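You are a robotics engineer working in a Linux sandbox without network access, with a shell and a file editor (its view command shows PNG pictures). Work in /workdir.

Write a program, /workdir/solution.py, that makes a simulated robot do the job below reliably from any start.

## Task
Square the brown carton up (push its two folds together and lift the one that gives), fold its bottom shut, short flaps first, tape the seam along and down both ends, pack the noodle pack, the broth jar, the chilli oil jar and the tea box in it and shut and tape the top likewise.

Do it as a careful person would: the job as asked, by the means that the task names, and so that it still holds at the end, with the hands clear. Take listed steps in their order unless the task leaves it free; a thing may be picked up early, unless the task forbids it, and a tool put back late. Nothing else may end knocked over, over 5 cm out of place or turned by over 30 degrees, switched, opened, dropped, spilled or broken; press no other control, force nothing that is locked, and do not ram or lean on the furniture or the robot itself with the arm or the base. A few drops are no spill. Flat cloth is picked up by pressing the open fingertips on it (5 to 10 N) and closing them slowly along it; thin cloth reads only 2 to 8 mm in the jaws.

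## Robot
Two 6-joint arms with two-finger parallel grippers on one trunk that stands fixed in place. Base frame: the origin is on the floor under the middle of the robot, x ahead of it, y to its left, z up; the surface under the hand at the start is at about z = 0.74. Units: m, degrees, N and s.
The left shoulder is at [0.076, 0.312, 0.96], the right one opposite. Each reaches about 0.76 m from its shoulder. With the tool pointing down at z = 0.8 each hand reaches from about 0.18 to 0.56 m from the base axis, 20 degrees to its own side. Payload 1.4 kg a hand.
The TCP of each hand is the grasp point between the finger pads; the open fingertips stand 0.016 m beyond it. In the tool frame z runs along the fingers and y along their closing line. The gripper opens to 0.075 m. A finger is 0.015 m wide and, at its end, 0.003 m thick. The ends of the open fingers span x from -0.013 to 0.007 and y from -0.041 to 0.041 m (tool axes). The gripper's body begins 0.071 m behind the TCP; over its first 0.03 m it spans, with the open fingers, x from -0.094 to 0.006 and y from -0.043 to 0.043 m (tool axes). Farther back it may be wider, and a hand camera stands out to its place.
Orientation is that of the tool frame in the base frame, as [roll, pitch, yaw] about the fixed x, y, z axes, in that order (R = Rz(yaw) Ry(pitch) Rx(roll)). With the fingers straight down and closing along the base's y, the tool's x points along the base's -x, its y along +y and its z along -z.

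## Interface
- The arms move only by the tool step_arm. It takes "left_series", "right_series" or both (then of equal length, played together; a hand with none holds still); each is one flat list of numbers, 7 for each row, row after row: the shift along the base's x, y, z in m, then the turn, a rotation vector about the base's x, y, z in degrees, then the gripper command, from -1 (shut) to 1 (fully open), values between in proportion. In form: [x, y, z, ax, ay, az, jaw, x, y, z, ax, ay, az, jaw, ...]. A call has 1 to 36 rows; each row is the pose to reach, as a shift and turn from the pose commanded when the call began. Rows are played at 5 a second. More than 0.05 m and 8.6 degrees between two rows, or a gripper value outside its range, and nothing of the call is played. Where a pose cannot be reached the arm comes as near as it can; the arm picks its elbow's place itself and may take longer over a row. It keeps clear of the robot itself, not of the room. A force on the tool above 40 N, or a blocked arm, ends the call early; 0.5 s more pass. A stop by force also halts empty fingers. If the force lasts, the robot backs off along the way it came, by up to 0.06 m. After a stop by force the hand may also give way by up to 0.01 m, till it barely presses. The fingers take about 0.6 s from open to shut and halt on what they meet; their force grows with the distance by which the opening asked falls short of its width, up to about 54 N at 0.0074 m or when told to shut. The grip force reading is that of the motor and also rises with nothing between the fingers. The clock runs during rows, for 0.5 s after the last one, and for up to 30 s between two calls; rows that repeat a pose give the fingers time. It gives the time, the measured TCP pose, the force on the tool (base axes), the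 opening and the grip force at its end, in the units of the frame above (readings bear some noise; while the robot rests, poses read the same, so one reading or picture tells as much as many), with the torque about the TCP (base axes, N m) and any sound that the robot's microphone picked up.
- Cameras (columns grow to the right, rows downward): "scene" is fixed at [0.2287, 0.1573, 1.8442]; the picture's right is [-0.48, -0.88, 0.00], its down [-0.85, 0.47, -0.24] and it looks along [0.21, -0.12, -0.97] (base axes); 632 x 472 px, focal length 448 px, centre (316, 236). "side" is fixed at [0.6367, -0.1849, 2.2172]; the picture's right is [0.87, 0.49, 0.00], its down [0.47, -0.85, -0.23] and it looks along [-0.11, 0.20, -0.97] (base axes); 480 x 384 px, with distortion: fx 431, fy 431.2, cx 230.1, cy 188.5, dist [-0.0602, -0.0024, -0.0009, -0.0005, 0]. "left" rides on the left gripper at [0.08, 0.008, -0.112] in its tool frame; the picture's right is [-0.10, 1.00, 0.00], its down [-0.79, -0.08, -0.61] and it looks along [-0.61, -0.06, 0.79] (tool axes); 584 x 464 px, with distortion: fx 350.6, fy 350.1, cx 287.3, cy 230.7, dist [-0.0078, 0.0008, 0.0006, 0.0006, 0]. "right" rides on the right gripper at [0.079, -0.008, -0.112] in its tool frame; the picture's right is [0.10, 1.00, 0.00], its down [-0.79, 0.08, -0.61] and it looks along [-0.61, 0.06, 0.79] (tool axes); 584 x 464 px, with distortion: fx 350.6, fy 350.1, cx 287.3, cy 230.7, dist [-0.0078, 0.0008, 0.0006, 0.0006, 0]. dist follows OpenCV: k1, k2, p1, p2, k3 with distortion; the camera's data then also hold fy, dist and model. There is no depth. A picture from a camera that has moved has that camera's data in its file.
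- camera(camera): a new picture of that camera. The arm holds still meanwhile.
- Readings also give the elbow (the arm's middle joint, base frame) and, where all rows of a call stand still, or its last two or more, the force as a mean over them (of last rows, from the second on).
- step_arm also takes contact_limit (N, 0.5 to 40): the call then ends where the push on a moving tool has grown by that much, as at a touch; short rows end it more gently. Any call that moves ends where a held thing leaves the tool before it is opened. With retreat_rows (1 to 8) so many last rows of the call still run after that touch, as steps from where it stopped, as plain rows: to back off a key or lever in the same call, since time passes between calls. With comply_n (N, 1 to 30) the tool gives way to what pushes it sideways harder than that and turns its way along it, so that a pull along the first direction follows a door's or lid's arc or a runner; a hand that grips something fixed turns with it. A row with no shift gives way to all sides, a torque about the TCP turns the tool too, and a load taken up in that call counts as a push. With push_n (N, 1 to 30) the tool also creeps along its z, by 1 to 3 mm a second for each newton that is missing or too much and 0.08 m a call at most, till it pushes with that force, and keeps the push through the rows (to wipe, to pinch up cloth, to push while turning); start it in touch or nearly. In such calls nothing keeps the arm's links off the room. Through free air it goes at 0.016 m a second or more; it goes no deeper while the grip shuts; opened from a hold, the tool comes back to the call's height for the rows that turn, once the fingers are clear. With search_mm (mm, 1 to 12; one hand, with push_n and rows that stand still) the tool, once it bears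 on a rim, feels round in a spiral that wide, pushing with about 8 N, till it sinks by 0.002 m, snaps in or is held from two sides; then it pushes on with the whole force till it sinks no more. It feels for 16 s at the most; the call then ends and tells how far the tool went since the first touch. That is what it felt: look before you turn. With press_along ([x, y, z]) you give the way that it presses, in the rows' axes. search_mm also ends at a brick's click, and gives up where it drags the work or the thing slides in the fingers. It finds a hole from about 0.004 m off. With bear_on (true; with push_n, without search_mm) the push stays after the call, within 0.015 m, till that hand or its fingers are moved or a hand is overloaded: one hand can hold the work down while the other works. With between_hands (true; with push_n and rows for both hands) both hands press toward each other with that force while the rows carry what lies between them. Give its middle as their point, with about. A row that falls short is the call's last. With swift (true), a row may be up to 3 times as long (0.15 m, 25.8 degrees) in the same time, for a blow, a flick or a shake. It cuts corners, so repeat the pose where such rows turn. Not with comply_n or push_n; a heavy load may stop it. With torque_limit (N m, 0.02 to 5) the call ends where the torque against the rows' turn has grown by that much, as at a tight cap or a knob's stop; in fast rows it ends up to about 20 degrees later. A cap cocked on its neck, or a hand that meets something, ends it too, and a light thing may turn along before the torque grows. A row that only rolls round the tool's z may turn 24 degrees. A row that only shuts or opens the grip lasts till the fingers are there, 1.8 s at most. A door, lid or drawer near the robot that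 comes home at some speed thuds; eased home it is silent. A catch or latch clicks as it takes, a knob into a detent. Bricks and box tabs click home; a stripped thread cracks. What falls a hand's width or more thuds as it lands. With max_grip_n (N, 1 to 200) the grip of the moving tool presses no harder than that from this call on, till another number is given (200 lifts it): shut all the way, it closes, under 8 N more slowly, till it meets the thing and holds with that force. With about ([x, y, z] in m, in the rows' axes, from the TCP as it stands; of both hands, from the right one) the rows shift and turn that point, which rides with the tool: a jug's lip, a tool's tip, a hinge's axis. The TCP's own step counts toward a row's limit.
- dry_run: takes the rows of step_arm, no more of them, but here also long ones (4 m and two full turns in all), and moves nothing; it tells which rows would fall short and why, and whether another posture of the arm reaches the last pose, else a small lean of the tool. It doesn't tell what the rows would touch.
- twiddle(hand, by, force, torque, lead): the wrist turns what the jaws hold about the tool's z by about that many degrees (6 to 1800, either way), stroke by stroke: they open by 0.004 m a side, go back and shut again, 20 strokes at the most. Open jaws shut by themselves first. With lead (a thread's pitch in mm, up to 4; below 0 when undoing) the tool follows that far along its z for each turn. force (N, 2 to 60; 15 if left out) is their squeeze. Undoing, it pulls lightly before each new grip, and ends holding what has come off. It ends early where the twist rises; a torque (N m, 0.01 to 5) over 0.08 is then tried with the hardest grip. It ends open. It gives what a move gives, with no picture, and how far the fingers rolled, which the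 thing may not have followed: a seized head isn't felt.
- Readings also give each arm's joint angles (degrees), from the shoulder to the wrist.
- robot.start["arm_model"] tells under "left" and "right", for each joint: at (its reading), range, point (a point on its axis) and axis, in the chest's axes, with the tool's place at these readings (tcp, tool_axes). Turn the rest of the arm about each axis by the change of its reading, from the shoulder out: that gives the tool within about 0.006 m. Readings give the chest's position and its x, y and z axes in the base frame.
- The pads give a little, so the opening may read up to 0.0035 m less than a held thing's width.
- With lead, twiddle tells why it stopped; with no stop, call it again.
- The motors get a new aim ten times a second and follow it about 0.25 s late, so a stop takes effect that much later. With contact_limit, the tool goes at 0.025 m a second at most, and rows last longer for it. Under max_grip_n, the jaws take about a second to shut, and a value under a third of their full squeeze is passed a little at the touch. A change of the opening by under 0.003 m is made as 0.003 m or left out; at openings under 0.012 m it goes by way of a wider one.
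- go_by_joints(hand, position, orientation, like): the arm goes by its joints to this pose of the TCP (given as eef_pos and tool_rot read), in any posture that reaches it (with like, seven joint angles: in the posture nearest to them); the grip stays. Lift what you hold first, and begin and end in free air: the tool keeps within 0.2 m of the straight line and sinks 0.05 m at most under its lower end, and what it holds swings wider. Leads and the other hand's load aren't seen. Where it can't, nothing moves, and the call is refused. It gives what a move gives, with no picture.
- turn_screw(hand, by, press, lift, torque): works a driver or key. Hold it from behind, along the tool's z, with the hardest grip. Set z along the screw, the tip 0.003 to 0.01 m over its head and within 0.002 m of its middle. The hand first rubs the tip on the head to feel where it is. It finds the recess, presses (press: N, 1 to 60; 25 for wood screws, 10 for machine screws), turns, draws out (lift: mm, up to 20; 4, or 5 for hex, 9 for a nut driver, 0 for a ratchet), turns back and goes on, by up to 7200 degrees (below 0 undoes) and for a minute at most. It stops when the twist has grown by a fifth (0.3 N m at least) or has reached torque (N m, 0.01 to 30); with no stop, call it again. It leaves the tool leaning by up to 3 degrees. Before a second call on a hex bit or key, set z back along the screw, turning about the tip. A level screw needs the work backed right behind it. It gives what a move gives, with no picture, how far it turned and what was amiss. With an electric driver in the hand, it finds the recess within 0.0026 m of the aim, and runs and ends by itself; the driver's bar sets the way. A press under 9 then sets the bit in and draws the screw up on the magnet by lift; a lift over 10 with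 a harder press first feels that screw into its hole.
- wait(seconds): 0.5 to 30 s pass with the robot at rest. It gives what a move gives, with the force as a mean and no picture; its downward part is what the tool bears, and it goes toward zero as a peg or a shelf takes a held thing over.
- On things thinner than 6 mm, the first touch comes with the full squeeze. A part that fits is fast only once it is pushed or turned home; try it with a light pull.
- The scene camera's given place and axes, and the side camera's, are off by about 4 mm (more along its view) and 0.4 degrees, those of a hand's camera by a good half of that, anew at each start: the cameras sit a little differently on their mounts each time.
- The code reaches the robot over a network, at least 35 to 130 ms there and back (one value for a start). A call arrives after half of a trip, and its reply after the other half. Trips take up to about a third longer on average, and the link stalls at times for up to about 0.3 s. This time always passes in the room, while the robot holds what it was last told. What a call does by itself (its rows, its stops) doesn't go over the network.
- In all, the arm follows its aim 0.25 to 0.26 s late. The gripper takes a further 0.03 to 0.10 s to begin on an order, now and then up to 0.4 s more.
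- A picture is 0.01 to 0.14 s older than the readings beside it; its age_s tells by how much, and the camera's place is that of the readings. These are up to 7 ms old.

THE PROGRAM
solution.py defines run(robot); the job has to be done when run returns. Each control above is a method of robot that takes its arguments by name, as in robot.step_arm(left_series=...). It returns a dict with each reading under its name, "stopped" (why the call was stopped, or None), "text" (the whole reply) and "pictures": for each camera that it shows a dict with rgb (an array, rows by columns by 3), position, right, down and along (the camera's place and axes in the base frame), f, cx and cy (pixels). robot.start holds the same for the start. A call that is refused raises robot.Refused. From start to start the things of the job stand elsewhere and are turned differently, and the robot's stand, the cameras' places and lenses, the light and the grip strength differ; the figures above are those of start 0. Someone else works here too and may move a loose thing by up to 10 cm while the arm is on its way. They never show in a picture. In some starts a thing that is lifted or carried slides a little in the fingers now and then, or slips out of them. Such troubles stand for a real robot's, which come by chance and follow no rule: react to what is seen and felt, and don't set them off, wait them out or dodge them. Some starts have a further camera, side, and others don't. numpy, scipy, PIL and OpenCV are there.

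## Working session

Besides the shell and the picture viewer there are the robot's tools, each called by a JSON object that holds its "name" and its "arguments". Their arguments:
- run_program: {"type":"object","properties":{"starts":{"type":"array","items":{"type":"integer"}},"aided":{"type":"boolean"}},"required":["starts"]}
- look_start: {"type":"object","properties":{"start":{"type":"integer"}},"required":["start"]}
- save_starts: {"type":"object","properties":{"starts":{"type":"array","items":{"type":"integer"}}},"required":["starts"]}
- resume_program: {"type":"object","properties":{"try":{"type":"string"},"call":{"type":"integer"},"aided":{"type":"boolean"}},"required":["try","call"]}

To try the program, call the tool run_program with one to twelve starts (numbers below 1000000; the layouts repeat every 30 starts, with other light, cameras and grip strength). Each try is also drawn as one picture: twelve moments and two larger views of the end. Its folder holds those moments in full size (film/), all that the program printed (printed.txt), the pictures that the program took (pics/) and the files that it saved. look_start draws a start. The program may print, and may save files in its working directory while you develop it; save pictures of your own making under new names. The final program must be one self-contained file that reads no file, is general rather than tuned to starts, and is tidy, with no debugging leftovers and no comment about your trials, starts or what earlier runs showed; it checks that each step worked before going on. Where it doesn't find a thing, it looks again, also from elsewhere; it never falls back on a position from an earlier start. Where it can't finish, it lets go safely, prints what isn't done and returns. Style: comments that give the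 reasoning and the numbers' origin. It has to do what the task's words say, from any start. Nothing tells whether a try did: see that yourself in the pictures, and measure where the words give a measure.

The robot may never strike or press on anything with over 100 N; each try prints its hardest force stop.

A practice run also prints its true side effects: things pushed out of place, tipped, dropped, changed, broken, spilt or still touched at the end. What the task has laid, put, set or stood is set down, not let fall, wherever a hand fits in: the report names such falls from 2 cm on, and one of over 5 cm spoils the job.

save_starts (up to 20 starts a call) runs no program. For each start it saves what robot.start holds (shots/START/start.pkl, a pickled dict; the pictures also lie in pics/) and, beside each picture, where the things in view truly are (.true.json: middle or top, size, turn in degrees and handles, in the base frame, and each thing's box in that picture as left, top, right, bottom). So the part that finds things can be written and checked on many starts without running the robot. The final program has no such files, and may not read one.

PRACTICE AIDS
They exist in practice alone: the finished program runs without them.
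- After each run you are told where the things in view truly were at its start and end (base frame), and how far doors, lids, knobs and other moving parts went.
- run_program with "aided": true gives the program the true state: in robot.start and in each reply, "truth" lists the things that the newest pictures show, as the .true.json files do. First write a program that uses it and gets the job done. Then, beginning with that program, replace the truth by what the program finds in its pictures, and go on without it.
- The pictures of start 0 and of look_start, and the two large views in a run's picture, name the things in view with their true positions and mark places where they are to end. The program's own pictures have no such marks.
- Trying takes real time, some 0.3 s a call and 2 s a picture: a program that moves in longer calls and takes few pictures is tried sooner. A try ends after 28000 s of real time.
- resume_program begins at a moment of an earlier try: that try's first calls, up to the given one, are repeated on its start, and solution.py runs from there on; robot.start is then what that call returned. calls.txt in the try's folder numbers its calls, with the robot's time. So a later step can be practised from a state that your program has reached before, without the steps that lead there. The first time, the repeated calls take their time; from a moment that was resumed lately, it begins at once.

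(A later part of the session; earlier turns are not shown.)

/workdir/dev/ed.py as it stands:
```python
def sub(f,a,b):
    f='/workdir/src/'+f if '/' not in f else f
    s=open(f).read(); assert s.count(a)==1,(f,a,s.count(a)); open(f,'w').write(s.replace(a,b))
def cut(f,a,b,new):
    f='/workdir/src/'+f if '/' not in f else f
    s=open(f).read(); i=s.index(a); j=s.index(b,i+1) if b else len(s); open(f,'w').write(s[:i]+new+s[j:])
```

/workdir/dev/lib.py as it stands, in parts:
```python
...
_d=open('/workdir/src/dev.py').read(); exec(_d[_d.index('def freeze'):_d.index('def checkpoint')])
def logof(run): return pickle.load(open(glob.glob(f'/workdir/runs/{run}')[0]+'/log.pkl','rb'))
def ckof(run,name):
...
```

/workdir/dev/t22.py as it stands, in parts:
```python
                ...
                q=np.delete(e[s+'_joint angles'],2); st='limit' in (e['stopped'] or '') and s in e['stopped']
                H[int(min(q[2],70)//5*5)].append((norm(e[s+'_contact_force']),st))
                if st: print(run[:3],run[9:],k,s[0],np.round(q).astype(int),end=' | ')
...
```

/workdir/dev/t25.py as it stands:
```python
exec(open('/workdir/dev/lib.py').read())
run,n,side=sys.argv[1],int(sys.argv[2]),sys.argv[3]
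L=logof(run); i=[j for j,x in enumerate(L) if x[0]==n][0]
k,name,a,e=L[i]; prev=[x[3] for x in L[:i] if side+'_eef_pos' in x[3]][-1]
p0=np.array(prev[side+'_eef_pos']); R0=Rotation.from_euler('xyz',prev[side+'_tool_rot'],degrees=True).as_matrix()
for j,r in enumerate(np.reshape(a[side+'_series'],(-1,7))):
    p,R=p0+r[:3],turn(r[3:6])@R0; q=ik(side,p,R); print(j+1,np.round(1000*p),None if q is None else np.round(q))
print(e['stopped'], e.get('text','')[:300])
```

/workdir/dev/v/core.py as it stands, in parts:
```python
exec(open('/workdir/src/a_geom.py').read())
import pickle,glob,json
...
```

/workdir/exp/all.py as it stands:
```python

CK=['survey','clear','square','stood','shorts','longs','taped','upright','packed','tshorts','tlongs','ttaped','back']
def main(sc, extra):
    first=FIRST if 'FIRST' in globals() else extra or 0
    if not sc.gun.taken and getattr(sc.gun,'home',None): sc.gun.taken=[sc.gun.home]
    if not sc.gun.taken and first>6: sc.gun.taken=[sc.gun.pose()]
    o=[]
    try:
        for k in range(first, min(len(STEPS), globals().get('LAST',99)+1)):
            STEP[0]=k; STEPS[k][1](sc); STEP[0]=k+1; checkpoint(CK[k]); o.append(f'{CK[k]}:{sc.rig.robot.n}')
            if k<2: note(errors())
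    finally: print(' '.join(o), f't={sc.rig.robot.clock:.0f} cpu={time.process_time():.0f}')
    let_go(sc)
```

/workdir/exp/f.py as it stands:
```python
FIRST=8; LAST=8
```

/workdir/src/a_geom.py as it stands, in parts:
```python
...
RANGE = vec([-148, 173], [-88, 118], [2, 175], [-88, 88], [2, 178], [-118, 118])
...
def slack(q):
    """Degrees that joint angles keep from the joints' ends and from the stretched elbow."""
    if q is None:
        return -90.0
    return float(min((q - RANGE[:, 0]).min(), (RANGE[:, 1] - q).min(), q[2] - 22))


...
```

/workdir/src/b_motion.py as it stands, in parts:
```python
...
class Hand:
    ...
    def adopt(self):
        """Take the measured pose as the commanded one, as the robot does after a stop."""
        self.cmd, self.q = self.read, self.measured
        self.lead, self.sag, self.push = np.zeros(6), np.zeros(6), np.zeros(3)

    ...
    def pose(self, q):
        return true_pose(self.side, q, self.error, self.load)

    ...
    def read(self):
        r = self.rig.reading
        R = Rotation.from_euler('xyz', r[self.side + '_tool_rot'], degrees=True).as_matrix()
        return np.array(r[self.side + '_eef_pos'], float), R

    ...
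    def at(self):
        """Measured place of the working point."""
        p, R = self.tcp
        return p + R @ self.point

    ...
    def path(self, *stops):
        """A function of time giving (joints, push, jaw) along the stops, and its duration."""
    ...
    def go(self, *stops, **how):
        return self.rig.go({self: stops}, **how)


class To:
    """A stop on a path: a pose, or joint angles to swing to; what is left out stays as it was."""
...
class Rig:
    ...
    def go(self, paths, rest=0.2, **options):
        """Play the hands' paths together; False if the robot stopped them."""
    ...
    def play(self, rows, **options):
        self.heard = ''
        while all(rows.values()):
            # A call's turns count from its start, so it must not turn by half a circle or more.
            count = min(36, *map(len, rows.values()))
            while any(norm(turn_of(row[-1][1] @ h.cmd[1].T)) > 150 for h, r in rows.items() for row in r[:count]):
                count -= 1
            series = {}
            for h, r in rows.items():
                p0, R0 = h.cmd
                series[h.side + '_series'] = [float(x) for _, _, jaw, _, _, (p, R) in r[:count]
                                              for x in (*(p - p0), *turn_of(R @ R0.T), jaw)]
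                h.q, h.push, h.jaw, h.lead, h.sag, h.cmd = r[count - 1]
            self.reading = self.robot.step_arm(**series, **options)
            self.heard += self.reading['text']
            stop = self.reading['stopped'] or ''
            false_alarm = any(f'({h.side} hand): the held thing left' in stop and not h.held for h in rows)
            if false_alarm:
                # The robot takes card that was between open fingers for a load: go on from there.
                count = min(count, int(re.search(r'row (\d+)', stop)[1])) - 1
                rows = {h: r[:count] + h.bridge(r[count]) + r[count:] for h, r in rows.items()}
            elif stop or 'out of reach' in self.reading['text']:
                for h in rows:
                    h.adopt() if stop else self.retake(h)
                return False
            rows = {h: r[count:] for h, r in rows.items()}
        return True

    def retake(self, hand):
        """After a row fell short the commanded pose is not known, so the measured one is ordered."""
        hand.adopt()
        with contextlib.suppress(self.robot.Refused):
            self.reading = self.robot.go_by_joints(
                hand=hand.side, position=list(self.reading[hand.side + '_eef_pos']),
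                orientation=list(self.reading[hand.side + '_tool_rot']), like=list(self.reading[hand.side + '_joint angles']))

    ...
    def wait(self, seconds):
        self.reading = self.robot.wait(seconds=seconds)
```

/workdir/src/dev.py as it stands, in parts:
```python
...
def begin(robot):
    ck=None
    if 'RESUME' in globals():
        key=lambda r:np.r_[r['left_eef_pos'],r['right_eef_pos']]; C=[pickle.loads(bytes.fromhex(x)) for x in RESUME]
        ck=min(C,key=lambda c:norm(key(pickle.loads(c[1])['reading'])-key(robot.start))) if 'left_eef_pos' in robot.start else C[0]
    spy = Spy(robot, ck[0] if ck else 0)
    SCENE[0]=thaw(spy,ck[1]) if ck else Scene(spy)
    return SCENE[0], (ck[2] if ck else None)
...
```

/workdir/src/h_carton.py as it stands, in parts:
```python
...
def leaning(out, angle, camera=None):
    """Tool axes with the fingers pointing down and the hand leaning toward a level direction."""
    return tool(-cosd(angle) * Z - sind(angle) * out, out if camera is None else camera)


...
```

```bash
cd /workdir && cat > dev/t26.py <<'EOF'
exec(open('/workdir/dev/lib.py').read())
import os
for d in sorted(glob.glob('/workdir/runs/08[0-9]_start*')):
    if not os.path.exists(d+'/log.pkl'): continue
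    run=os.path.basename(d); L=[x for x in logof(run) if 'left_eef_pos' in x[3]]
    for i,(k,name,a,e) in enumerate(L):
        if e['stopped'] and i>0 and i+1<len(L):
            for s in ('left','right'):
                if s+'_series' not in a and name=='step_arm':
                    f=lambda j:np.round(L[j][3][s+'_contact_force']).astype(int); p=lambda j:np.round(1000*np.array(L[j][3][s+'_eef_pos'])).astype(int)
                    print(run,k,'idle',s,e['stopped'][e['stopped'].index(':')+2:][:28],f(i-1),f(i),f(i+1),p(i-1),p(i+1)-p(i-1))
EOF
python3 dev/t26.py
```

```text
080_start1 292 idle left the held thing left the tool [2 1 2] [2 0 0] [2 1 0] [ 296  387 1032] [0 0 0]
081_start20 490 idle right the arm was blocked; the com [ 2 -1  1] [0 0 0] [0 0 0] [ 297 -388 1030] [0 0 0]
084_start10 652 idle left the arm was blocked (hand on [-2  2 22] [-3  2  5] [-2  2  5] [319  58 844] [ 3 -4  8]
084_start9 728 idle left the held thing left the tool [ 0  0 -1] [ 0  0 -1] [0 0 1] [ 299  390 1032] [ 1  0 -1]
085_start7 622 idle left the held thing left the tool [2 1 0] [0 0 0] [ 0  0 -1] [ 296  390 1031] [0 0 0]
085_start7 639 idle left the held thing left the tool [0 0 0] [0 0 0] [0 0 0] [ 296  390 1031] [ 1 -1  0]
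085_start9 331 idle left the held thing left the tool [4 2 2] [0 0 0] [0 1 0] [ 296  390 1032] [ 0  0 -1]
087_start133 269 idle left the held thing left the tool [ 1  1 -1] [ 0 -1 -2] [1 0 0] [ 301  391 1033] [0 0 0]
087_start133 338 idle left the force on the tool passed [3 0 1] [0 0 0] [ 0 -1 -1] [ 303  388 1026] [ 0 -1  0]
087_start133 462 idle left the held thing left the tool [4 1 2] [0 0 0] [1 0 1] [ 309  388 1023] [0 0 0]
087_start133 526 idle left the held thing left the tool [ 0  0 -2] [ 0 -1  0] [0 0 0] [ 315  391 1024] [ 0  0 -1]
087_start138 393 idle left the force on the tool passed [ 0 -1 -3] [ 1 -1  0] [0 0 0] [ 299  390 1031] [0 0 0]
087_start138 402 idle left the force on the tool passed [1 1 0] [0 0 0] [0 1 0] [ 299  390 1031] [0 0 0]
087_start138 405 idle left the force on the tool passed [1 0 1] [1 0 0] [1 1 0] [ 299  390 1031] [ 0 -1  0]
087_start138 407 idle left the force on the tool passed [1 0 0] [1 1 0] [ 0  0 -1] [ 299  389 1031] [1 0 0]
087_start138 415 idle left the force on the tool passed [0 0 0] [0 0 1] [0 0 0] [ 300  389 1031] [0 0 0]
087_start138 417 idle left the force on the tool passed [0 0 1] [0 0 0] [ 0 -1  1] [ 300  389 1031] [0 0 0]
087_start140 487 idle right the arm was blocked; the com [ 4 -1  2] [0 0 0] [0 0 0] [ 296 -389 1028] [0 0 0]
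087_start146 375 idle right the held thing left the tool [-1  0 -2] [1 0 0] [0 0 0] [ 299 -393 1032] [0 1 1]
087_start146 426 idle left the held thing left the tool [2 1 0] [-1  0  0] [ 1 -1  0] [ 298  388 1030] [0 0 0]
087_start148 440 idle left the force on the tool passed [3 0 2] [ 1 -1  0] [0 0 0] [ 298  391 1031] [0 0 0]
087_start148 458 idle left the force on the tool passed [-1  0  0] [0 0 0] [0 0 1] [ 298  391 1031] [0 0 0]
087_start148 466 idle left the force on the tool passed [ 0 -1  0] [0 0 1] [ 1 -1  0] [ 298  391 1031] [0 0 0]
087_start148 479 idle left the force on the tool passed [ 0 -1  0] [ 0 -1  0] [ 0 -1  1] [ 298  391 1031] [0 0 0]
087_start149 224 idle left the held thing left the tool [4 1 4] [0 1 0] [0 0 0] [ 296  389 1031] [0 0 0]
088_start133 525 idle left the held thing left the tool [ 1  0 -2] [0 0 0] [ 0 -1  0] [ 315  391 1024] [ 0  0 -1]
088_start133 597 idle left the held thing left the tool [5 1 2] [0 0 0] [0 0 0] [ 316  388 1014] [ 0 -1  0]
```

```bash
cd /workdir; cat src/j_tape.py; dev/lg 087_start149 660 690 left tap | cut -c1-220
```

```text
# ---------------------------------------------------------------- taping

# With the camera toward the gun's nose the wrist has slack all along the seam.
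TAPING_GRASP = Grasp(HANDLE, tool(Ry(-15) @ -Z, X), 0.022)


def hold_shut(scene, lid):
    """The left hand comes down astride the long flaps' edges; whether it has pressed both shut."""
    left = scene.left
    left.point = TIP
    scene.reach({left: (lid.at(0.04, 0, 0.085), leaning(lid.along, 40))}, jaw=opening(0.06))
    left.go(To(lid.at(0.04, 0, 0.04), speed=0.05), To(lid.at(0.04, 0, 0.025), push=-9 * Z, jaw=opening(0.044)),
            To(lid.at(0.04, 0, 0.008), push=-16 * Z, jaw=opening(0.032), speed=0.04), rest=0.6)
    nshow('astride',left); note(cstate())
    return norm(cross(left.at - left.aim, lid.along)) < 0.013       # along the seam they may slide


class Taping:
    """One pass of the gun: up the right end, along the seam and down the left end.

    The tape rips audibly as it comes off the roll, and snaps when the roller gets 8 cm from where
    it last stuck. It sticks only on shut flaps, and within 15 mm of the seam.
    """

    WALL, TOP = HALF[1] + 0.013, 0.017          # for the roller's middle; it is 22 mm thick

    def __init__(self, scene):
        self.scene, self.hand, self.lid = scene, scene.right, Lid(scene.carton)
        self.aside = 0                          # how far the arm errs across the seam
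        self.holds = False                      # whether tape has got onto the flaps
        # The top's tape goes down to the bottom's, at half the wall's height. Pressed on, the roller
        # ends 7 mm under its aim at the first end and 3 mm over it at the second.
        self.low = (-0.029, -0.041) if scene.carton.posture == 'upright' else (-0.05, -0.055)

    @property
    def position(self):
        return (self.hand.at - self.lid.middle) @ self.lid.along

    def axes(self, lean):
        nose, across = -cosd(lean) * Z - sind(lean) * self.lid.along, self.lid.across
        return np.column_stack([nose, cross(nose, across), -across]) @ self.scene.gun.grip[1].T

    def to(self, s, z, push=0 * Z, **pace):
        # The handle leans ahead more and more, so that the roller leads at the second end too,
        # and on the flaps the arm trails more and more toward the robot.
        share = np.interp(s, (-0.06, 0.09), (0, 1))
        return To(self.lid.at(s, 0.004 * share * (z > 0) - 0.001 - self.aside, z), self.axes(60 * share), push=push, **{'speed': 0.035, **pace})

    def roll(self, *stops, rips=0, may_snap=False):
        done, heard = self.hand.go(*stops), self.scene.rig.heard
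        note(f"{(a:=self.hand.at-self.lid.middle)@self.lid.along*1e3:.0f},{a@self.lid.across*1e3:.0f},{a[2]*1e3:.0f} F{self.hand.force@self.lid.along:.1f},{self.hand.force[2]:.1f}" + ' R' * heard.count(' rip') + ' SNAP' * ('snap' in heard), gunerr(), cstate().split('shear')[-1])
        if not self.hand.holds:
            raise Slipped
        return done and (may_snap or 'snap' not in heard) and heard.count(' rip') >= rips

    def approach(self):
        """Bring the roller near the right end, and see where it truly is."""
        scene, hand = self.scene, self.hand
        for again in (False, True):
            hand.point = compose(scene.gun.grip, (ROLLER, np.eye(3)))[0]
            stop = self.to(-self.WALL - 0.025, self.low[0])
            scene.reach({hand: (stop.p, stop.R)})
            if again or not scene.regauge(hand):        # a slip of 5 degrees makes 15 mm
                break
        self.aside = scene.misplacement(hand) @ self.lid.across
        note(gunerr(), f'aside {1000*self.aside:.1f}')

    def lay(self):
        """Roll the tape on and cut it. The roller would jump at the corners, so it is lifted round them."""
        to, roll, wall, top, low = self.to, self.roll, self.WALL, self.TOP, self.low
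        left, lid, along = self.scene.left, self.lid, self.lid.along
        if not roll(to(-wall, low[0]), to(-wall, low[0], 5.5 * along, time=1), may_snap=True):
            return False
        first = self.position
        if not roll(to(first, 0.001, 5.5 * along), rips=1, may_snap=True):
            return False
        self.holds = True
        if not roll(to(first - 0.002, 0.001, time=0.6), to(first - 0.006, top + 0.019), to(first + 0.027, top + 0.017),
                    to(first + 0.027, top, -7 * Z, time=1.2), to(-0.055, top, -7 * Z), rips=1):
            return False
        # The tape now holds the flaps, and the left hand only has to keep the carton from sliding.
        aside = lid.at(0.01, 0.054, 0.006)
        left.go(To(push=0 * Z), To(left.aim + 0.03 * Z, speed=0.06),
                To(aside + 0.03 * Z, tool(-Z - 0.89 * lid.across - 0.63 * along, along) @ Rz(10), jaw=-1),
                To(aside, speed=0.05), To(push=-18 * Z))
        if not roll(*[to(s, top, -7 * Z, speed=0.04) for s in np.linspace(-0.03, 0.1, 6)], rips=3):
            return False
        if not roll(to(0.1, top + 0.004, time=0.6), to(wall + 0.01, top + 0.006), to(wall + 0.01, -0.006),
                    to(wall, -0.006, -5 * along, time=0.8)):
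            return False
        if not roll(to(self.position, low[1], -5 * along), rips=1, may_snap=True):
            return False
        # Tipping the handle back brings the blade onto the tape.
        for lean in (50, 42, 34, 26):
            if not roll(To(R=self.axes(lean), spin=20)):
                break
        note('cut', 'snap' in self.scene.rig.heard)
        return True

    def run(self):
        """Whether the pass went well. The hands leave the carton in any case."""
        scene, lid, (left, right) = self.scene, self.lid, self.scene.hands
        try:
            self.approach()
            done = hold_shut(scene, lid) and self.lay()
        finally:
            back_off(scene, {right: 0.025 * unit(level(right.at - lid.middle)) + 0.01 * Z})
            back_off(scene, {left: 0.05 * Z + 0.02 * lid.across})
            scene.rest(left)
        right.go(To(level(right.aim, max(right.aim[2], lid.middle[2] + 0.05))))
        if done:
            lid.expect(90, lid.along, -lid.along, lid.across, -lid.across)
        return done


def tape(scene):
    """Tape the upper seam, and lay the gun down."""
    carton, gun, (left, right), passes = scene.carton, scene.gun, scene.hands, []

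    def step():
        bring(scene, TAPE_AT, TAPE_YAW)
        scene.rest(left)
        if not take(scene, right, gun, [TAPING_GRASP], vec(0.36, -0.36), [Solid(drum(*TAPE_AT[:2], (0.6, 0.9), 0.32))]):
            return False
        watch(scene)
        in_place = norm(level(carton.centre - TAPE_AT)) < 0.045
        passes.append(Taping(scene))
        done = in_place and passes[-1].run()
        put_aside(scene, right, vec(0.42, -0.45), gun.taken[:carton.posture == 'upright'])
        if in_place and not any(taping.holds for taping in passes):
            fold_longs(scene)       # the tape has not stuck, so they did not shut
            return False
        watch(scene)
        share = taped_share(scene)
        note('taped', done, share, cstate())
        return done and share > 0.7
    retrying(scene, right, gun, step)


def put_back(scene):
    """Lay the gun where it was first taken from."""
    gun, right = scene.gun, scene.right
    home = p, R = gun.taken[0]
    back = beyond(gun, home)
    # At the edge of reach, a little off will do.
    goals = [(p + shift * unit(level(mount('right') - p)), Rz(yaw) @ R) for shift in (0, 0.012, 0.024) for yaw in (0, -8, 8)]

    def step():
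        scene.locate(gun, free=[right])
        if norm(gun.centre - p) < 0.035 and abs(wrap(gun.yaw - heading(R[:, 0]))) < 18:
            return True
        if not fits(scene, gun, home):
            bring(scene, FOLD_AT + 0.04 * Y, 90)
            scene.rest(scene.left)
        room = scene.room(right, gun, back=back)
        wanted = [grasp for grasp in grasps(gun) if easiest(room, goals, grasp)[0]]
        plan = plan_move(scene, right, gun, goals, back) or wanted and plan_staging(scene, right, gun, wanted, p[:2], ())
        if not plan:
            raise Lost('the place of the tape gun is out of reach')
        carry_out(scene, right, gun, plan)
        scene.rest(right)
        return False
    retrying(scene, right, gun, step)
660 side tap [ 361 -359   40] true [ 369 -351  769] 41 t0
661 step 24 [514  78 877] tilt 45 [15 40 83 26 55  3] F [-8  2  0] w0 
662 step 9 [514  78 877] tilt 45 [15 40 83 26 55  3] F [-7  2  0] w0 
663 step 3 [514  76 876] tilt 46 [15 40 84 25 55  3] F [2 1 2] w0 
664 step 9 [500  58 890] tilt 45 [18 37 84 26 56  6] F [ 7 -1 -1] w0 
665 step 2 [499  58 890] tilt 45 [18 37 84 27 57  6] F [ 7 -1 -1] w0 
666 step 3 [500  58 896] tilt 45 [18 37 84 27 57  6] F [-1  1 -4] w0 
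667 step 4 [464  20 894] tilt 44 [24 34 89 24 58  9] F [ 8 -3 -1] w0 
668 step 7 [471   7 881] tilt 40 [32 30 96 14 81  8] F [ 6 -4  1] w0 
669 step 3 [470   4 875] tilt 40 [34 31 96 13 86  7] F [1 2 4] w0 
670 step 2 [468  -1 863] tilt 40 [35 32 97 11 88  6] F [-2  2  4] w0 
671 step 3 [467  -4 854] tilt 39 [38 33 97 10 94  5] F [-3  2  7] w0 
672 step 5 [466  -4 850] tilt 39 [38 34 98 10 94  5] F [0 2 8] w0 
673 step 0 [466  -4 849] tilt 39 [38 34 98 10 94  5] F [0 1 9] w0 
674 scene tap [ 361 -359   40] true [ 369 -351  769] 41 t0
675 side tap [ 361 -359   40] true [ 369 -351  769] 41 t0
676 step 6 [456   4 851] tilt 42 [ 38  30 105   4  94   6] F [0 1 2] w0 stopped in row 6 (left hand): the arm wa
677 step 0 [456   4 851] tilt 42 [ 38  30 105   4  94   6] F [0 0 1] w0 
678 step 0 [456   4 851] tilt 42 [ 38  30 105   4  94   6] F [0 0 2] w0 
679 step 0 [456   4 852] tilt 42 [ 38  30 105   4  94   6] F [0 1 2] w0 
680 step 0 [456   4 851] tilt 42 [ 38  30 105   4  94   6] F [0 0 1] w0 
681 step 0 [456   4 852] tilt 42 [ 38  30 105   4  94   6] F [0 2 2] w0 
682 step 0 [456   4 852] tilt 42 [ 38  30 105   4  94   6] F [-1  1  1] w0 
683 wait 0 [456   4 852] tilt 42 [ 38  30 105   4  94   6] F [0 1 2] w0 
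684 step 11 [480  49 917] tilt 41 [31 23 98 18 90  0] F [-1  0 -3] w0 
685 scene tap [ 361 -359   40] true [ 369 -351  769] 41 t0
686 side tap [ 361 -359   40] true [ 369 -351  769] 41 t0
687 scene tap [ 361 -359   40] true [ 369 -351  769] 41 t0
688 side tap [ 361 -359   40] true [ 369 -351  769] 41 t0
689 step 13 [ 296  391 1029] tilt 9 [-21  -2  95  78  90  -1] F [ 1  0 -3] w0 
690 step 0 [ 296  391 1029] tilt 9 [-21  -2  94  78  90  -1] F [ 1  0 -1] w0 
```

```bash
cd /workdir && cat src/i_fold.py; python3 - <<'EOF'
exec(open('/workdir/dev/lib.py').read())
for run,n in (('087_start149',676),('084_start10',652),('087_start140',487),('081_start20',490)):
    print(run,[e['stopped'] for k,name,a,e in logof(run) if k==n], [list(a) for k,name,a,e in logof(run) if k==n])
EOF
```

```text
# ---------------------------------------------------------------- folding


class Lid:
    """The upper end of the standing carton, where it was last seen."""

    def __init__(self, carton):
        self.carton = carton
        self.along, self.across = seam(carton)
        self.middle = carton.centre + HINGE[1] * Z

    def at(self, along, across, up):
        """A place by its distances from the middle of the shut short flaps."""
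        return self.middle + along * self.along + across * self.across + up * Z

    def flap(self, out):
        """Where the carton's state has the angle of the flap on one side."""
        sides = np.array([-Z, X, Z, -X]) @ self.carton.pose()[1].T
        return (BOTTOM if self.carton.posture == 'bottom up' else TOP) + int((sides @ out).argmax())

    def angles(self, out):
        """The angles of the flap on one side and of the one that faces it."""
        return self.carton.state[[self.flap(out), self.flap(-out)]]

    def expect(self, angle, *sides):
        self.carton.state[[self.flap(out) for out in sides]] = angle

    def look(self, scene):
        """See the carton and the angles of these flaps anew."""
        watch(scene, **{'bottom' if self.carton.posture == 'bottom up' else 'top': 12})
        return Lid(self.carton)

    def glimpse(self, scene):
        """See the carton anew between hands that stay where they are, if enough of it shows."""
        with contextlib.suppress(Lost):
            scene.locate(self.carton)
            note('glimpse', cstate())
        return Lid(self.carton)


class Flap:
    """The way of a fingertip that folds a flap.

    It is given by a place on the hinge, the level way out from the carton, and a function of the
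    flap's angle that gives the tool's axes. Toward the end, the tip may slide along the hinge.
    """

    def __init__(self, hinge, out, axes, slide=0):
        self.hinge, self.out, self.axes, self.slide = hinge, out, axes, slide

    def turned(self, angle):
        return turn(angle * cross(self.out, Z))

    def pose(self, angle, gap=0.005, radius=0.053):
        """The tip runs on the outer face, 17 mm from the flap's edge."""
        return (self.hinge + self.slide * np.interp(angle, (25, 80), (0, 1))
                + self.turned(angle) @ (radius * Z + gap * self.out), self.axes(angle))

    def place(self, p):
        """How far in from the hinge and above it a point is."""
        return (self.hinge - p) @ self.out, p[2] - self.hinge[2]

    def tamed(self, push, give, angle, radius):
        """A push less what would slide a springy tip far up or down the flap, once its friction yields.

        A tip that has slid toward the hinge, where it lacks lever, may be pushed up the harder.
        """
        out, up = self.turned(angle) @ self.out, self.turned(angle) @ Z
        slide = give @ up - give @ out * (up @ give @ out) / (out @ give @ out)
        return push - up * (slide @ push - np.clip(slide @ push, -0.015, max(0.002, 0.028 - radius / 2))) / (slide @ up)

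    def way_out(self, angle):
        """The tip follows the flap as it springs back, and leaves."""
        back = np.linspace(angle - 12, 0.4 * angle, 4)
        return [To(*self.pose(a), push=0 * Z, speed=0.05) for a in back] + [
            To(self.pose(back[-1])[0] + 0.03 * Z + 0.07 * self.out)]


def crease(scene, flaps, until, push, now=0, slope=0):
    """Hands that are at their flaps fold them up to an angle; gives the angle, or 0 if they met nothing.

    Push has the force with which each hand starts. A hand that has no flap holds against the
    other, and what more that takes of it goes downward by a slope.
    """
    rig, first, out, load, most = scene.rig, dict(push), next(iter(flaps.values())).out, 0, 0
    rig.go({h: [To(*flap.pose(now, 0.012), speed=0.06)] for h, flap in flaps.items()}, rest=0.2)
    rig.settle(*(h for h in flaps if not h.push.any()), within=0.004)
    for _ in range(int((until - now) / 14) + 7):
        before, goal = now, min(now + 14, until)
        if not rig.go({h: [To(*flaps[h].pose(goal) if h in flaps else (), push=push[h], speed=0.04)] for h in push}):
            break
        slid = sum(level(h.at - h.aim) for h in push if h not in flaps)
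        inward, up = np.mean([flap.place(h.at - slid) for h, flap in flaps.items()], 0)
        radius = np.hypot(inward, up)
        now = np.degrees(np.arctan2(inward, up) + np.arctan(0.005 / radius))
        load = np.mean([-h.force @ flap.turned(now) @ flap.out for h, flap in flaps.items()])
        most = max(most, load)
        TRACE.append(f'{now:.0f}:{load:.1f}'+''.join(f'/{h.force@out:.0f},{h.force[2]:.0f}' for h in push if h not in flaps)); note(*[np.round(x,1) for h in push for x in (h.force,1000*(h.at-h.aim))],cstate().split('shear')[-1])
        # Each step starts from the force that the last one took, so the soft arms do not lag.
        for h in push:
            if h in flaps:
                force = flaps[h].tamed(flaps[h].turned(min(10, now - before)) @ h.force, h.give, min(now + 7, until), radius)
                push[h] = force * min(1.15 if now - before < 5 else 1, 14 / norm(force))
            else:
                push[h] = first[h] + np.clip((h.force - first[h]) @ out, -2, 9) * (out - slope * Z)
        if now > until - (6 if load < 12 else 10) or radius < 0.025 or load < 0.5 < most - 2.5:
            break
    if now > 80:
        # A little more force takes them to their ends, however the carton has slid.
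        rig.go({h: [To(*flap.pose(until), push=h.force - 3 * flap.turned(until) @ flap.out, time=0.8)] for h, flap in flaps.items()})
    note(*TRACE); TRACE.clear()
    return now if load > 1 else 0           # a crease takes 2.5 N at the least


def square_tube(scene):
    """Bring the tube to its place with its walls square or a little beyond.

    Short of square, it falls flat again at the least push.
    """
    carton = scene.carton
    for _ in range(5):
        shear = carton.state[SHEAR]
        if 87 < shear < 103 and norm(level(carton.centre - FOLD_AT)) < 0.03 and abs(heading(seam(carton)[0]) - 90) < 12:
            return
        cage(scene, FOLD_AT, 90, 1 if shear > 100 else -1)
        carton.state[SHEAR] = 90
        watch(scene, shear=10)
    raise Stuck('the carton does not stay square')


def fold_shorts(scene):
    """Both hands fold the short flaps together, so that their pushes balance.

    A flap stays at 0.6 of the angle at which it was held for 10 s. At the bottom they go to their
    creases' end, to stay shut; at the top the goods are in the way.
    """
    carton = scene.carton
    until = 152 if carton.posture == 'bottom up' else 100
    for _ in range(3):
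        square_tube(scene)
        lid = Lid(carton)
        # The hands start nearly level, where their tips have friction, and push along the
        # diagonal that squares the tube.
        aside = 0.025 * (carton.posture == 'bottom up' and carton.state[SHEAR] < 92)
        flaps = {h: Flap(lid.at(h.sign * HALF[1], -h.sign * aside, 0), h.sign * lid.along,
                         lambda a, h=h: leaning(h.sign * lid.along, np.interp(a, (0, 55, 100, 150), (70, 42, 36, 19))))
                 for h in scene.hands}
        scene.left.point = scene.right.point = TIP
        scene.reach({h: flap.pose(0, 0.035) for h, flap in flaps.items()}, jaw=opening(0.04))
        angle = crease(scene, flaps, until, {h: 3 * unit(lid.middle - flap.hinge) - 0.5 * Z for h, flap in flaps.items()})
        scene.rig.wait(10)
        note(cstate())
        scene.rig.go({h: flap.way_out(angle or until) for h, flap in flaps.items()})
        carton.state[SHEAR] = 90    # the flaps between the walls keep them square from now on
        lid.expect(0.6 * angle, lid.along, -lid.along)
        if min(lid.look(scene).angles(lid.along)) > 40 and angle > until - 12:
            return
    raise Stuck('the short flaps do not stay folded')


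def long_flaps(scene, lid, aside=0):
    """The hands' ways on the long flaps: the left one's on the far flap, the right one's in line with it."""
    return {scene.left: Flap(lid.at(0.02, HALF[0], 0.004), lid.across,
                             lambda a: tool(-Z - (0.6 - a / 150) * lid.across - 0.8 * lid.along, lid.along)),
            scene.right: Flap(lid.at(0.02, -HALF[0], 0.004), -lid.across,
                              lambda a: leaning(Rz(a / 8) @ -lid.across, 58 - a / 4, Rz(-a / 5) @ -lid.across), -aside * lid.along)}


def push_longs(scene, lid):
    """Crease the near flap and fold the far one, each against the other hand.

    A crease gives at about 8 N and takes no more as it goes on, so of two flaps that are pushed
    alike only one would fold. The hand that holds against it pushes at half the lever.
    """
    rig, (left, right) = scene.rig, scene.hands
    flaps = long_flaps(scene, lid)
    far, near = flaps[left], flaps[right]
    left.point = right.point = TIP
    scene.reach({left: far.pose(0, 0.035, 0.032), right: near.pose(0, 0.035)}, jaw=-1)
    if max(lid.angles(lid.across)) < 25:
        left.go(To(*far.pose(5, 0.005, 0.032), speed=0.05), rest=0)
        if crease(scene, {right: near}, 62, {left: -5 * far.out - Z, right: -5 * near.out - Z}) < 45:
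            return False
        lid.expect(35, near.out)
    rig.go({left: [To(*far.pose(0, 0.012), push=0 * Z, time=1.5)],
            right: [To(near.pose(lid.angles(near.out)[0] - 2, 0.005, 0.032)[0], near.axes(0), push=0 * Z, time=1.5)]})
    if crease(scene, {left: far}, 90, {left: -5 * far.out - Z, right: -4 * near.out - 2.5 * Z}, slope=0.8) < 75:
        return False
    lid.expect(90, far.out)
    back_off(scene, {right: 0.03 * near.out + 0.02 * Z})
    return True


def push_near(scene, lid):
    """The left hand clamps the carton by its far flap, and the right one folds the near flap."""
    left, right = scene.hands
    clamp = 20 if scene.carton.posture == 'upright' else 12     # bottom up, it stands on its open flaps
    for _ in range(3):
        lid = lid.glimpse(scene)            # it has slid by up to 25 mm under the pushes
        near, now = long_flaps(scene, lid, 0.055)[right], max(0, lid.angles(-lid.across)[0] - 10)
        scene.rig.go({left: [To(lid.at(0.045, 0.022, 0.006), leaning(lid.along, 38), push=-clamp * Z, time=1.2)],
                      right: [To(*near.pose(now, 0.03), time=1.2)]}, rest=0)
        angle = crease(scene, {right: near}, 90, {right: near.turned(now) @ lid.across * (3 if now else 5.5)}, now)
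        if angle > 80:
            lid.expect(90, near.out)
            return True
        back_off(scene, {right: 0.05 * Z + 0.02 * near.out})
        right.go(To(*near.pose(0, 0.035, 0.09)))
    return False


def lock_shorts(scene, lid):
    """Fold the far flap over short flaps that stand half open, which would jam it.

    Leaning by 49 degrees, the right hand's underside is a level bar from its heel to its tip, long
    enough to hold both short flaps down. From 45 degrees on, the long flap holds them itself.
    """
    rig, (left, right) = scene.rig, scene.hands
    heel, toe = vec(-0.094, 0, -0.055), TIP - 0.013 * X
    far = Flap(lid.at(0.005, HALF[0], 0.004), lid.across,
               lambda a: tool(-Z - (0.8 - a / 200) * lid.across - lid.along, lid.along), 0.05 * lid.along)

    def bar(s, z, lean, aside=-0.024):
        return lid.at(s, aside, z), leaning(-lid.along, lean, Z)
    left.point, right.point = TIP, heel
    scene.reach({right: bar(-0.07, 0.095, 68), left: far.pose(0, 0.035)}, jaw=-1)
    # The heel goes first, so that the toe clears the other flap's edge.
    right.go(To(*bar(-0.07, 0.035, 70), speed=0.06), To(*bar(-0.066, 0, 72), push=-3 * Z, speed=0.04),
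             To(*bar(-0.043, 0, 72), push=-3 * Z + 0.5 * lid.along, speed=0.03))
    nshow('heel',right); note(cstate())
    right.point = (heel + toe) / 2
    right.go(To(*bar(0.008, -0.002, 47), push=-6 * Z, spin=15), To(*bar(0.004, -0.008, 45), push=-18 * Z, time=1.2))
    nshow('bar',right); note(cstate());
    for _ in range(3):
        angle = crease(scene, {left: far}, 52, {left: -5 * lid.across - Z, right: 4 * lid.across - 18 * Z})
        nshow(f'far {angle:.0f}'); note(cstate())
        if angle > 38:
            break
        # The tip has gone over the flap's edge, and tries again from outside.
        left.go(To(left.at, push=0 * Z, time=0.6), To(level(left.at, lid.middle[2] + 0.09)),
                To(*far.pose(0, 0.035, 0.09)), To(*far.pose(0, 0.035)))
    else:
        return False
    # The right hand makes room, and goes on to clamp the carton by the short flap at its own end.
    held = left.force
    right.point = TIP
    rig.go({left: [To(left.at, push=0.6 * held)],
            right: [To(right.at, push=-2 * Z, time=0.8), To(*bar(0.03, 0.025, 42, -0.03), push=0 * Z, speed=0.06),
                    To(*bar(-0.07, 0.025, 35, -0.035), speed=0.1), To(*bar(-0.07, 0, 35, -0.035), push=-15 * Z, time=1.2)]})
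    nshow('hop'); note(cstate())
    angle = crease(scene, {left: far}, 90, {left: held, right: 2 * lid.across - 15 * Z}, angle)
    nshow(f'far {angle:.0f}'); note(cstate())
    if angle < 75:
        return False
    near = long_flaps(scene, lid)[right]
    rig.go({left: [To(lid.at(0.045, 0.022, 0.006), leaning(lid.along, 38), push=-12 * Z, time=1.2)],
            right: [To(right.at, push=0 * Z, time=0.6), To(*bar(-0.09, 0.1, 35, -0.035))]})
    lid.expect(90, lid.along, -lid.along, far.out)
    scene.reach({right: near.pose(0, 0.035)})
    return True


def fold_longs(scene):
    """Fold the long flaps. Let go after 8 s, they stay about half shut."""
    carton = scene.carton
    for _ in range(4):
        locking = carton.posture == 'upright' and Lid(carton).angles(seam(carton)[1])[0] < 35
        bring(scene, *((FOLD_AT + 0.012 * X, 115) if locking else (TAPE_AT, TAPE_YAW)))
        lid = Lid(carton)
        done = (lock_shorts if locking else push_longs)(scene, lid) and push_near(scene, lid)
        scene.rig.wait(8)
        note(cstate())
        scene.rig.go({h: [To(h.at + 0.04 * Z + 0.015 * h.sign * lid.across, push=0 * Z, time=1.5),
                          To(h.at + 0.07 * Z + 0.05 * h.sign * lid.across)] for h in scene.hands})
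        for out in (lid.across, -lid.across):
            lid.expect(min(lid.angles(out)[0], 50), out)
        if min(lid.look(scene).angles(lid.across)) > 30 and done:
            return
    raise Stuck('the long flaps do not stay folded')


TRACE=[]
087_start149 ['stopped in row 6 (left hand): the arm was blocked (hand on something outside); the commanded pose is now the measured one'] [['left_series', 'right_series']]
084_start10 ['stopped in row 2 (right hand): the arm was blocked (hand on something outside); the commanded pose is now the measured one'] [['right_series']]
087_start140 ['stopped in row 11 (left hand): the arm was blocked; the commanded pose is now the measured one'] [['left_series']]
081_start20 ['stopped in row 11 (left hand): the arm was blocked; the commanded pose is now the measured one'] [['left_series']]
```

```bash
cd /workdir && python3 - <<'EOF'
exec(open('/workdir/dev/ed.py').read())
sub('b_motion.py', """            false_alarm = any(f'({h.side} hand): the held thing left' in stop and not h.held for h in rows)
            if false_alarm:
""", """            if stop:
                # At a stop the robot gives up the commands of both arms, also of one that stood still.
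                length = max(map(len, rows.values()))
                rows = {h: rows.get(h, [(h.q, h.push, h.jaw, h.lead, h.sag, h.cmd)] * length) for h in self.hands}
            if any(f'({h.side} hand): the held thing left' in stop and not h.held for h in rows):
""")
sub('b_motion.py', """                    h.adopt() if stop else self.retake(h)
                return False
""", """                    h.adopt() if stop else self.retake(h)
                if 'held thing left' in stop:
                    self.wait(0.6)          # till the jaws have shut on what is left
                return False
""")
sub('i_fold.py', """        scene.rig.go({left: [To(lid.at(0.045, 0.022, 0.006), leaning(lid.along, 38), push=-clamp * Z, time=1.2)],
                      right: [To(*near.pose(now, 0.03), time=1.2)]}, rest=0)
""", """        if not scene.rig.go({left: [To(lid.at(0.045, 0.022, 0.006), leaning(lid.along, 38), push=-clamp * Z, time=1.2)],
                             right: [To(*near.pose(now, 0.03), time=1.2)]}, rest=0):
            clamp = min(clamp, 16)          # the arm has bent so far that the robot took it for blocked
            continue
""")
EOF
dev/lg 087_start140 480 492 left tea | cut -c1-200; python3 dev/t25.py 087_start140 487 left | head -30;  dev/lg 081_start20 486 494 left tea | cut -c1-200; python3 dev/t25.py 081_start20 490 left | head -14
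```

```text
480 left tea [608 328  33] true [598 322 770] -61 t0
481 step 5 [600 323 773] tilt 15 [-12  77  33  72  75 105] F [-1  0  2] w75 
482 step 3 [596 322 766] tilt 15 [-12  75  38  69  75 106] F [-3 -1  0] w75 
483 step 3 [598 322 767] tilt 16 [-12  76  35  70  74 105] F [-7 -1  0] w75 
484 step 3 [604 323 775] tilt 16 [-12  77  31  72  74 105] F [11  3 -2] w75 
485 step 7 [602 323 774] tilt 16 [-12  76  33  72  74 105] F [7 2 0] w47 
486 step 4 [607 324 807] tilt 16 [-12  76  27  77  74 105] F [11  2 -2] w47 
487 step 11 [302 289 806] tilt 20 [-18  22 129  41  74  69] F [-2 -1 -1] w47 stopped in row 11 (left hand): the arm w
488 step 2 [331 295 809] tilt 19 [-17  24 123  43  74  71] F [-5  0  1] w47 
489 step 3 [324 296 812] tilt 18 [-18  22 125  42  75  69] F [ 5  1 -1] w47 
490 step 3 [316 295 811] tilt 19 [-18  22 126  42  75  69] F [ 4  0 -2] w47 
491 step 5 [312 295 780] tilt 19 [-18  27 128  36  75  68] F [ 0 -2  4] w47 
492 step 7 [310 295 777] tilt 19 [-18  27 129  34  75  68] F [ 3  0 -2] w75 
1 [588. 331. 801.] [-13.  69.  41.  71.  74. 101.]
2 [566. 332. 804.] [-13.  63.  52.  67.  75.  97.]
3 [541. 332. 806.] [-14.  58.  63.  63.  75.  93.]
4 [511. 330. 808.] [-15.  52.  74.  59.  75.  89.]
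5 [478. 328. 808.] [-16.  46.  85.  55.  75.  85.]
6 [442. 323. 807.] [-16.  40.  95.  51.  75.  81.]
7 [403. 317. 805.] [-17.  35. 106.  47.  75.  77.]
8 [361. 309. 802.] [-18.  29. 117.  42.  75.  73.]
9 [317. 299. 798.] [-19.  24. 128.  38.  75.  68.]
10 [317. 299. 798.] [-19.  24. 128.  38.  75.  68.]
11 [317. 299. 798.] [-19.  24. 128.  38.  75.  68.]
stopped in row 11 (left hand): the arm was blocked; the commanded pose is now the measured one clock: 921.0
left_eef_pos: [0.3022, 0.2892, 0.8061]
left_tool_rot: [174.0, -18.7, -90.5]
left_contact_force: [-2.5, -0.6, -0.8]
left_mean force: [1.45, -1.01, -2.61]
left_ft_torque: [-0.04, -0.02, 0.03]
left_width: 0.047
left_grasp_force: 9.5
left_joint angles: [-17.8, 21.6, 0.0, 129.2, 41.2, 74.4, 
486 left tea [612 324  30] true [598 322 770] -61 t0
487 step 5 [602 321 778] tilt 16 [-11  75  35  70  74 105] F [1 1 2] w75 
488 step 7 [603 320 777] tilt 16 [-11  76  34  71  74 105] F [-1  1  2] w47 
489 step 4 [605 321 807] tilt 16 [-11  76  27  78  74 105] F [10  3 -2] w47 
490 step 11 [298 291 807] tilt 19 [-19  20 131  40  74  68] F [-2 -2 -2] w47 stopped in row 11 (left hand): the arm w
491 step 2 [325 298 810] tilt 19 [-18  24 124  42  74  70] F [-5 -1  1] w47 
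1 [585. 330. 804.] [-13.  69.  41.  72.  75. 100.]
2 [562. 332. 808.] [-14.  63.  53.  67.  75.  96.]
3 [535. 333. 810.] [-14.  56.  64.  63.  75.  92.]
4 [503. 332. 811.] [-15.  50.  76.  59.  75.  87.]
5 [467. 330. 811.] [-16.  44.  87.  55.  75.  83.]
6 [428. 325. 810.] [-17.  38.  98.  51.  75.  79.]
7 [386. 318. 807.] [-18.  32. 110.  46.  76.  75.]
8 [341. 310. 803.] [-19.  26. 121.  42.  76.  70.]
9 [308. 302. 800.] [-19.  22. 129.  39.  76.  67.]
10 [308. 302. 800.] [-19.  22. 129.  39.  76.  67.]
11 [308. 302. 800.] [-19.  22. 129.  39.  76.  67.]
stopped in row 11 (left hand): the arm was blocked; the commanded pose is now the measured one clock: 973.2
left_eef_pos: [0.2979, 0.2912, 0.8066]
left_tool_rot: [174.6, -18.6, -90.6]
```

```bash
cd /workdir && python3 - <<'EOF'
exec(open('/workdir/dev/ed.py').read())
sub('a_geom.py', "(RANGE[:, 1] - q).min(), q[2] - 22))", "(RANGE[:, 1] - q).min(), 0.7 * (q[2] - 22)))")
EOF
./mk all.py,f.py 087_start138 upright; (timeout 3000 python3 dev/t6.py $(seq 0 29) > /tmp/t6b.txt 2>&1 &)
```

```text
resume 087_start138 350
```

{"name": "resume_program", "arguments": {"try": "087_start138", "call": 350, "aided": true}}

```text
start 138: the program ran to its end; ended at 918 s after 151 calls; force stops 0; side effects: none; picture: runs/089_start138/film.png
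truly, at the start (base frame, m): brown carton middle [0.46, 0.141, 0.742], turned -88.0 degrees; noodle pack middle [0.333, 0.312, 0.761], turned 81.0 degrees; brown carton inside top [0.421, 0.139, 0.813], turned -88.0 degrees; broth jar middle [0.671, -0.142, 0.773], turned 14.0 degrees; chilli oil jar middle [0.466, -0.176, 0.769], turned 106.0 degrees; tea box middle [0.527, 0.438, 0.77], turned -81.0 degrees; brown carton left bottom flap middle [0.381, 0.178, 0.748], turned to 0.0 degrees (shut 90.0, open 0.0); brown carton front bottom flap middle [0.379, 0.138, 0.742], turned to 0.0 degrees (shut 90.0, open 0.0); brown carton left wall middle [0.459, 0.181, 0.748], turned to 2.0 degrees (shut 90.0, open 0.0); brown carton back bottom flap middle [0.385, -0.002, 0.751], turned to 0.0 degrees (shut 90.0, open 0.0); red tape gun middle [0.548, -0.378, 0.769], turned -9.0 degrees; brown carton right bottom flap middle [0.391, -0.042, 0.744], turned to -0.0 degrees (shut 90.0, open 0.0); brown carton back wall middle [0.466, 0.001, 0.751], turned to 178.0 degrees (shut 90.0, open 0.0); brown carton left top flap middle [0.536, 0.184, 0.748], turned to 0.0 degrees (shut 90.0, open 0.0); brown carton front top flap middle [0.542, 0.144, 0.742], turned to 0.0 degrees (shut 90.0, open 0.0); brown carton right wall middle [0.468, -0.039, 0.744], turned to 2.0 degrees (shut 90.0, open 0.0)
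truly, at the end (base frame, m): brown carton middle [0.416, 0.001, 0.787], turned -87.0 degrees; noodle pack middle [0.364, 0.013, 0.768], turned -90.0 degrees; broth jar middle [0.343, -0.084, 0.78], turned 8.0 degrees; chilli oil jar middle [0.306, -0.02, 0.774], turned -121.0 degrees; tea box middle [0.301, 0.035, 0.777], turned -87.0 degrees; red tape gun middle [0.409, -0.455, 0.769], turned 179.0 degrees; brown carton right top flap middle [0.35, -0.111, 0.865], turned to -0.0 degrees (shut 90.0, open 0.0); brown carton left top flap middle [0.339, 0.112, 0.865], turned to 0.2 degrees (shut 90.0, open 0.0); brown carton right wall middle [0.35, -0.111, 0.787], turned to 92.5 degrees (shut 90.0, open 0.0); brown carton left wall middle [0.339, 0.112, 0.787], turned to 92.5 degrees (shut 90.0, open 0.0); brown carton back top flap middle [0.273, 0.0, 0.869], turned to 0.9 degrees (shut 90.0, open 0.0); brown carton left bottom flap middle [0.339, 0.076, 0.746], turned to 90.0 degrees (shut 90.0, open 0.0); brown carton front top flap middle [0.416, 0.001, 0.869], turned to 0.8 degrees (shut 90.0, open 0.0)
truly, parts that move: brown carton left bottom flap turns from 90 (shut) to 0 (open) degrees: 0 at the start, 0 to 163.2 on the way, 90 at the end; brown carton front bottom flap turns from 90 (shut) to 0 (open) degrees: 0 at the start, 0 to 90.6 on the way, 90.4 at the end; brown carton left wall turns from 90 (shut) to 0 (open) degrees: 2 at the start, 2 to 135 on the way, 92.5 at the end; brown carton back bottom flap turns from 90 (shut) to 0 (open) degrees: 0 at the start, -17.4 to 90.9 on the way, 90.4 at the end; brown carton right bottom flap turns from 90 (shut) to 0 (open) degrees: -0 at the start, -0.1 to 163.5 on the way, 90 at the end; brown carton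 back wall turns from 90 (shut) to 0 (open) degrees: 178 at the start, 45 to 178 on the way, 87.5 at the end; brown carton left top flap turns from 90 (shut) to 0 (open) degrees: 0 at the start, 0 to 0.2 on the way, 0.2 at the end; brown carton front top flap turns from 90 (shut) to 0 (open) degrees: 0 at the start, 0 to 7 on the way, 0.8 at the end
packed:499 t=914 cpu=12
```

```bash
cd /workdir && dev/lg 087_start133 326 350 right tap | cut -c1-200; grep -n "==" runs/087_start148/notes.txt | head -8; awk '/== shorts/,/== longs/' runs/087_start148/notes.txt | grep -v "^\[" | cut -c1-220
```

```text
326 scene tap [ 381 -262  -53] true [ 385 -273  769] -53 t0
327 side tap [ 381 -262  -53] true [ 385 -273  769] -53 t0
328 step 12 [ 339 -230  826] tilt 11 [ 11  12 127  35  99  66] F [1 0 2] w52 
329 step 3 [ 341 -230  824] tilt 11 [ 11  13 127  35  99  66] F [-5 -2  1] w52 
330 step 3 [ 341 -229  826] tilt 11 [ 11  12 127  35  99  66] F [ 2  0 -3] w52 
331 right tap [ 381 -262  -53] true [ 385 -273  769] -53 t0
332 side tap [ 381 -262  -53] true [ 385 -273  769] -53 t0
333 right tap [ 381 -262  -53] true [ 385 -273  769] -53 t0
334 step 4 [ 344 -247  826] tilt 11 [  8  12 127  34  98  62] F [-4  1 -1] w52 
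335 step 3 [ 349 -244  829] tilt 11 [  8  12 126  34  98  62] F [-3 -1 -1] w52 
336 step 3 [ 346 -245  826] tilt 11 [  8  12 127  34  99  62] F [0 0 2] w52 
337 right tap [ 386 -276  -52] true [ 385 -273  769] -53 t0
338 step 5 [ 345 -251  781] tilt 10 [  7  20 130  24  98  59] F [0 1 2] w52 stopped in row 5 (right hand): the force
339 step 7 [ 346 -250  781] tilt 10 [  7  20 130  24  98  59] F [ 1 -1  0] w22 
340 right tap [ 387 -274  -50] true [ 385 -273  769] -50 t1
341 step 4 [ 351 -251  803] tilt 10 [  7  18 126  31  98  59] F [ 0  1 -8] w22 
342 step 14 [ 564 -435  813] tilt 12 [-14  67  39  63  87 -19] F [-14   4  -4] w22 
343 step 3 [ 567 -432  812] tilt 12 [-14  68  36  64  86 -19] F [-15   4  -4] w22 
344 step 3 [ 564 -432  805] tilt 11 [-14  68  37  64  86 -20] F [14 -4 -6] w22 
345 step 3 [ 560 -431  803] tilt 10 [-14  68  39  63  87 -19] F [15 -5 -5] w22 
346 step 6 [ 564 -433  782] tilt 12 [-14  68  43  58  87 -19] F [-6  1  0] w22 
347 step 7 [ 563 -437  782] tilt 11 [-14  68  43  58  87 -19] F [-6  1  1] w52 
348 step 4 [ 557 -436  836] tilt 11 [-14  64  38  66  87 -19] F [ 5 -1 -2] w52 
349 scene tap [ 605 -405    8] true [ 603 -409  769] 7 t0
350 step 20 [ 528 -186  876] tilt 49 [  2  43  74  53  42 -76] F [8 0 0] w55 
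1:== survey call 45 t=94 cpu=19
4:== clear call 74 t=156 cpu=23
17:== square call 133 t=268 cpu=25
19:== stood call 141 t=294 cpu=25
35:== shorts call 170 t=352 cpu=27
80:== longs call 262 t=499 cpu=33
103:== taped call 328 t=620 cpu=38
113:== upright call 392 t=744 cpu=42
== shorts call 170 t=352 cpu=27
(172) bottom up [355, -1, -94, 90, -4, 93, 0, 90, 0, 0, 0, 0] shear 90 in [0.355, -0.001, 0.896] -94.0 bb=-3 lb=98 rb=99 sup 0.87 n338 d[0.9 0.9 0.2 0. ]
  (181) STOP stopped in row 6 (left hand): the held thing left the tool; the commanded pose is now the measured one
(184) bottom up [484, -40, -37, 90, -4, 93, 0, 90, 0, 0, 0, 0] shear 88 in [0.482, -0.035, 0.896] -36.0 lb=98 rb=99 sup 0.71 n296 d[0.7 0.4 0.1 0. ]
(193) bottom up [484, -44, -32, 90, -4, 93, 0, 90, 0, 0, 0, 0] shear 87 in [0.481, -0.039, 0.896] -31.0 lb=98 rb=99 sup 0.77 n300 d[0.7 0.4 0.1 0. ]
20:5.2/4,1 20:6.8/5,0 21:9.0/6,0 24:10.3/7,0 28:11.2/8,0 31:11.8/9,0
(205) bottom up [484, -44, -32, 90, -4, 93, 0, 90, 0, 0, 0, 0] shear 87 in [0.484, -0.026, 0.896] -34.0 bt=5 fb=12 lb=98 rb=99
(208) bottom up [497, -7, -37, 90, -1, 91, 0, 93, 0, 0, 0, 0] shear 87 in [0.494, -0.003, 0.896] -36.0 lb=98 rb=99 sup 0.75 n467 d[0.9 0.9 0.1 0. ]
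(210) bottom up [497, -7, -37, 90, -1, 91, 0, 93, 0, 0, 0, 0] shear 87 in [0.494, -0.003, 0.896] -36.0 lb=98 rb=99 sup 0.75 n469 d[0.9 0.8 0.1 0. ]
(218) bottom up [483, -45, -32, 90, -1, 91, 0, 93, 0, 0, 0, 0] shear 87 in [0.48, -0.039, 0.896] -31.0 lb=98 rb=99 sup 0.75 n303 d[0.7 0.4 0.1 0. ]
20:5.2/4,1 21:7.2/5,-0 22:9.1/6,-0 25:10.7/7,-0 33:10.8/9,-0 50:9.5/9,0 69:9.0/8,0
15:4.4/4,-2 20:5.6/5,-3 22:7.2/6,-3 26:9.2/7,-4 32:11.3/8,-5 44:10.9/9,-6 60:9.5/10,-6 75:8.6/11,-7 83:9.7/11,-8 83:11.1/11,-8 84:14.0/11,-8
glimpse (249) bottom up [476, -49, -29, 90, 35, 91, 90, 93, 0, 0, 0, 0] shear 87 in [0.472, -0.046, 0.896] -28.0 bb=91 fb=24 ft=4 lb=98 rb=99
40:2.4 51:4.2 63:5.3 76:5.6 89:5.4
(259) bottom up [476, -49, -29, 90, 90, 91, 90, 93, 0, 0, 0, 0] shear 93 in [0.47, -0.048, 0.896] -28.0 bb=90 fb=91 lb=98 rb=99
(262) bottom up [466, -50, -28, 90, 56, 94, 51, 97, 0, 0, 0, 0] shear 93 in [0.468, -0.049, 0.896] -28.0 bb=53 fb=53 lb=98 rb=99 sup 0.71 n234 d[0.9 0.9 0.2 0. ]
== longs call 262 t=499 cpu=33
```

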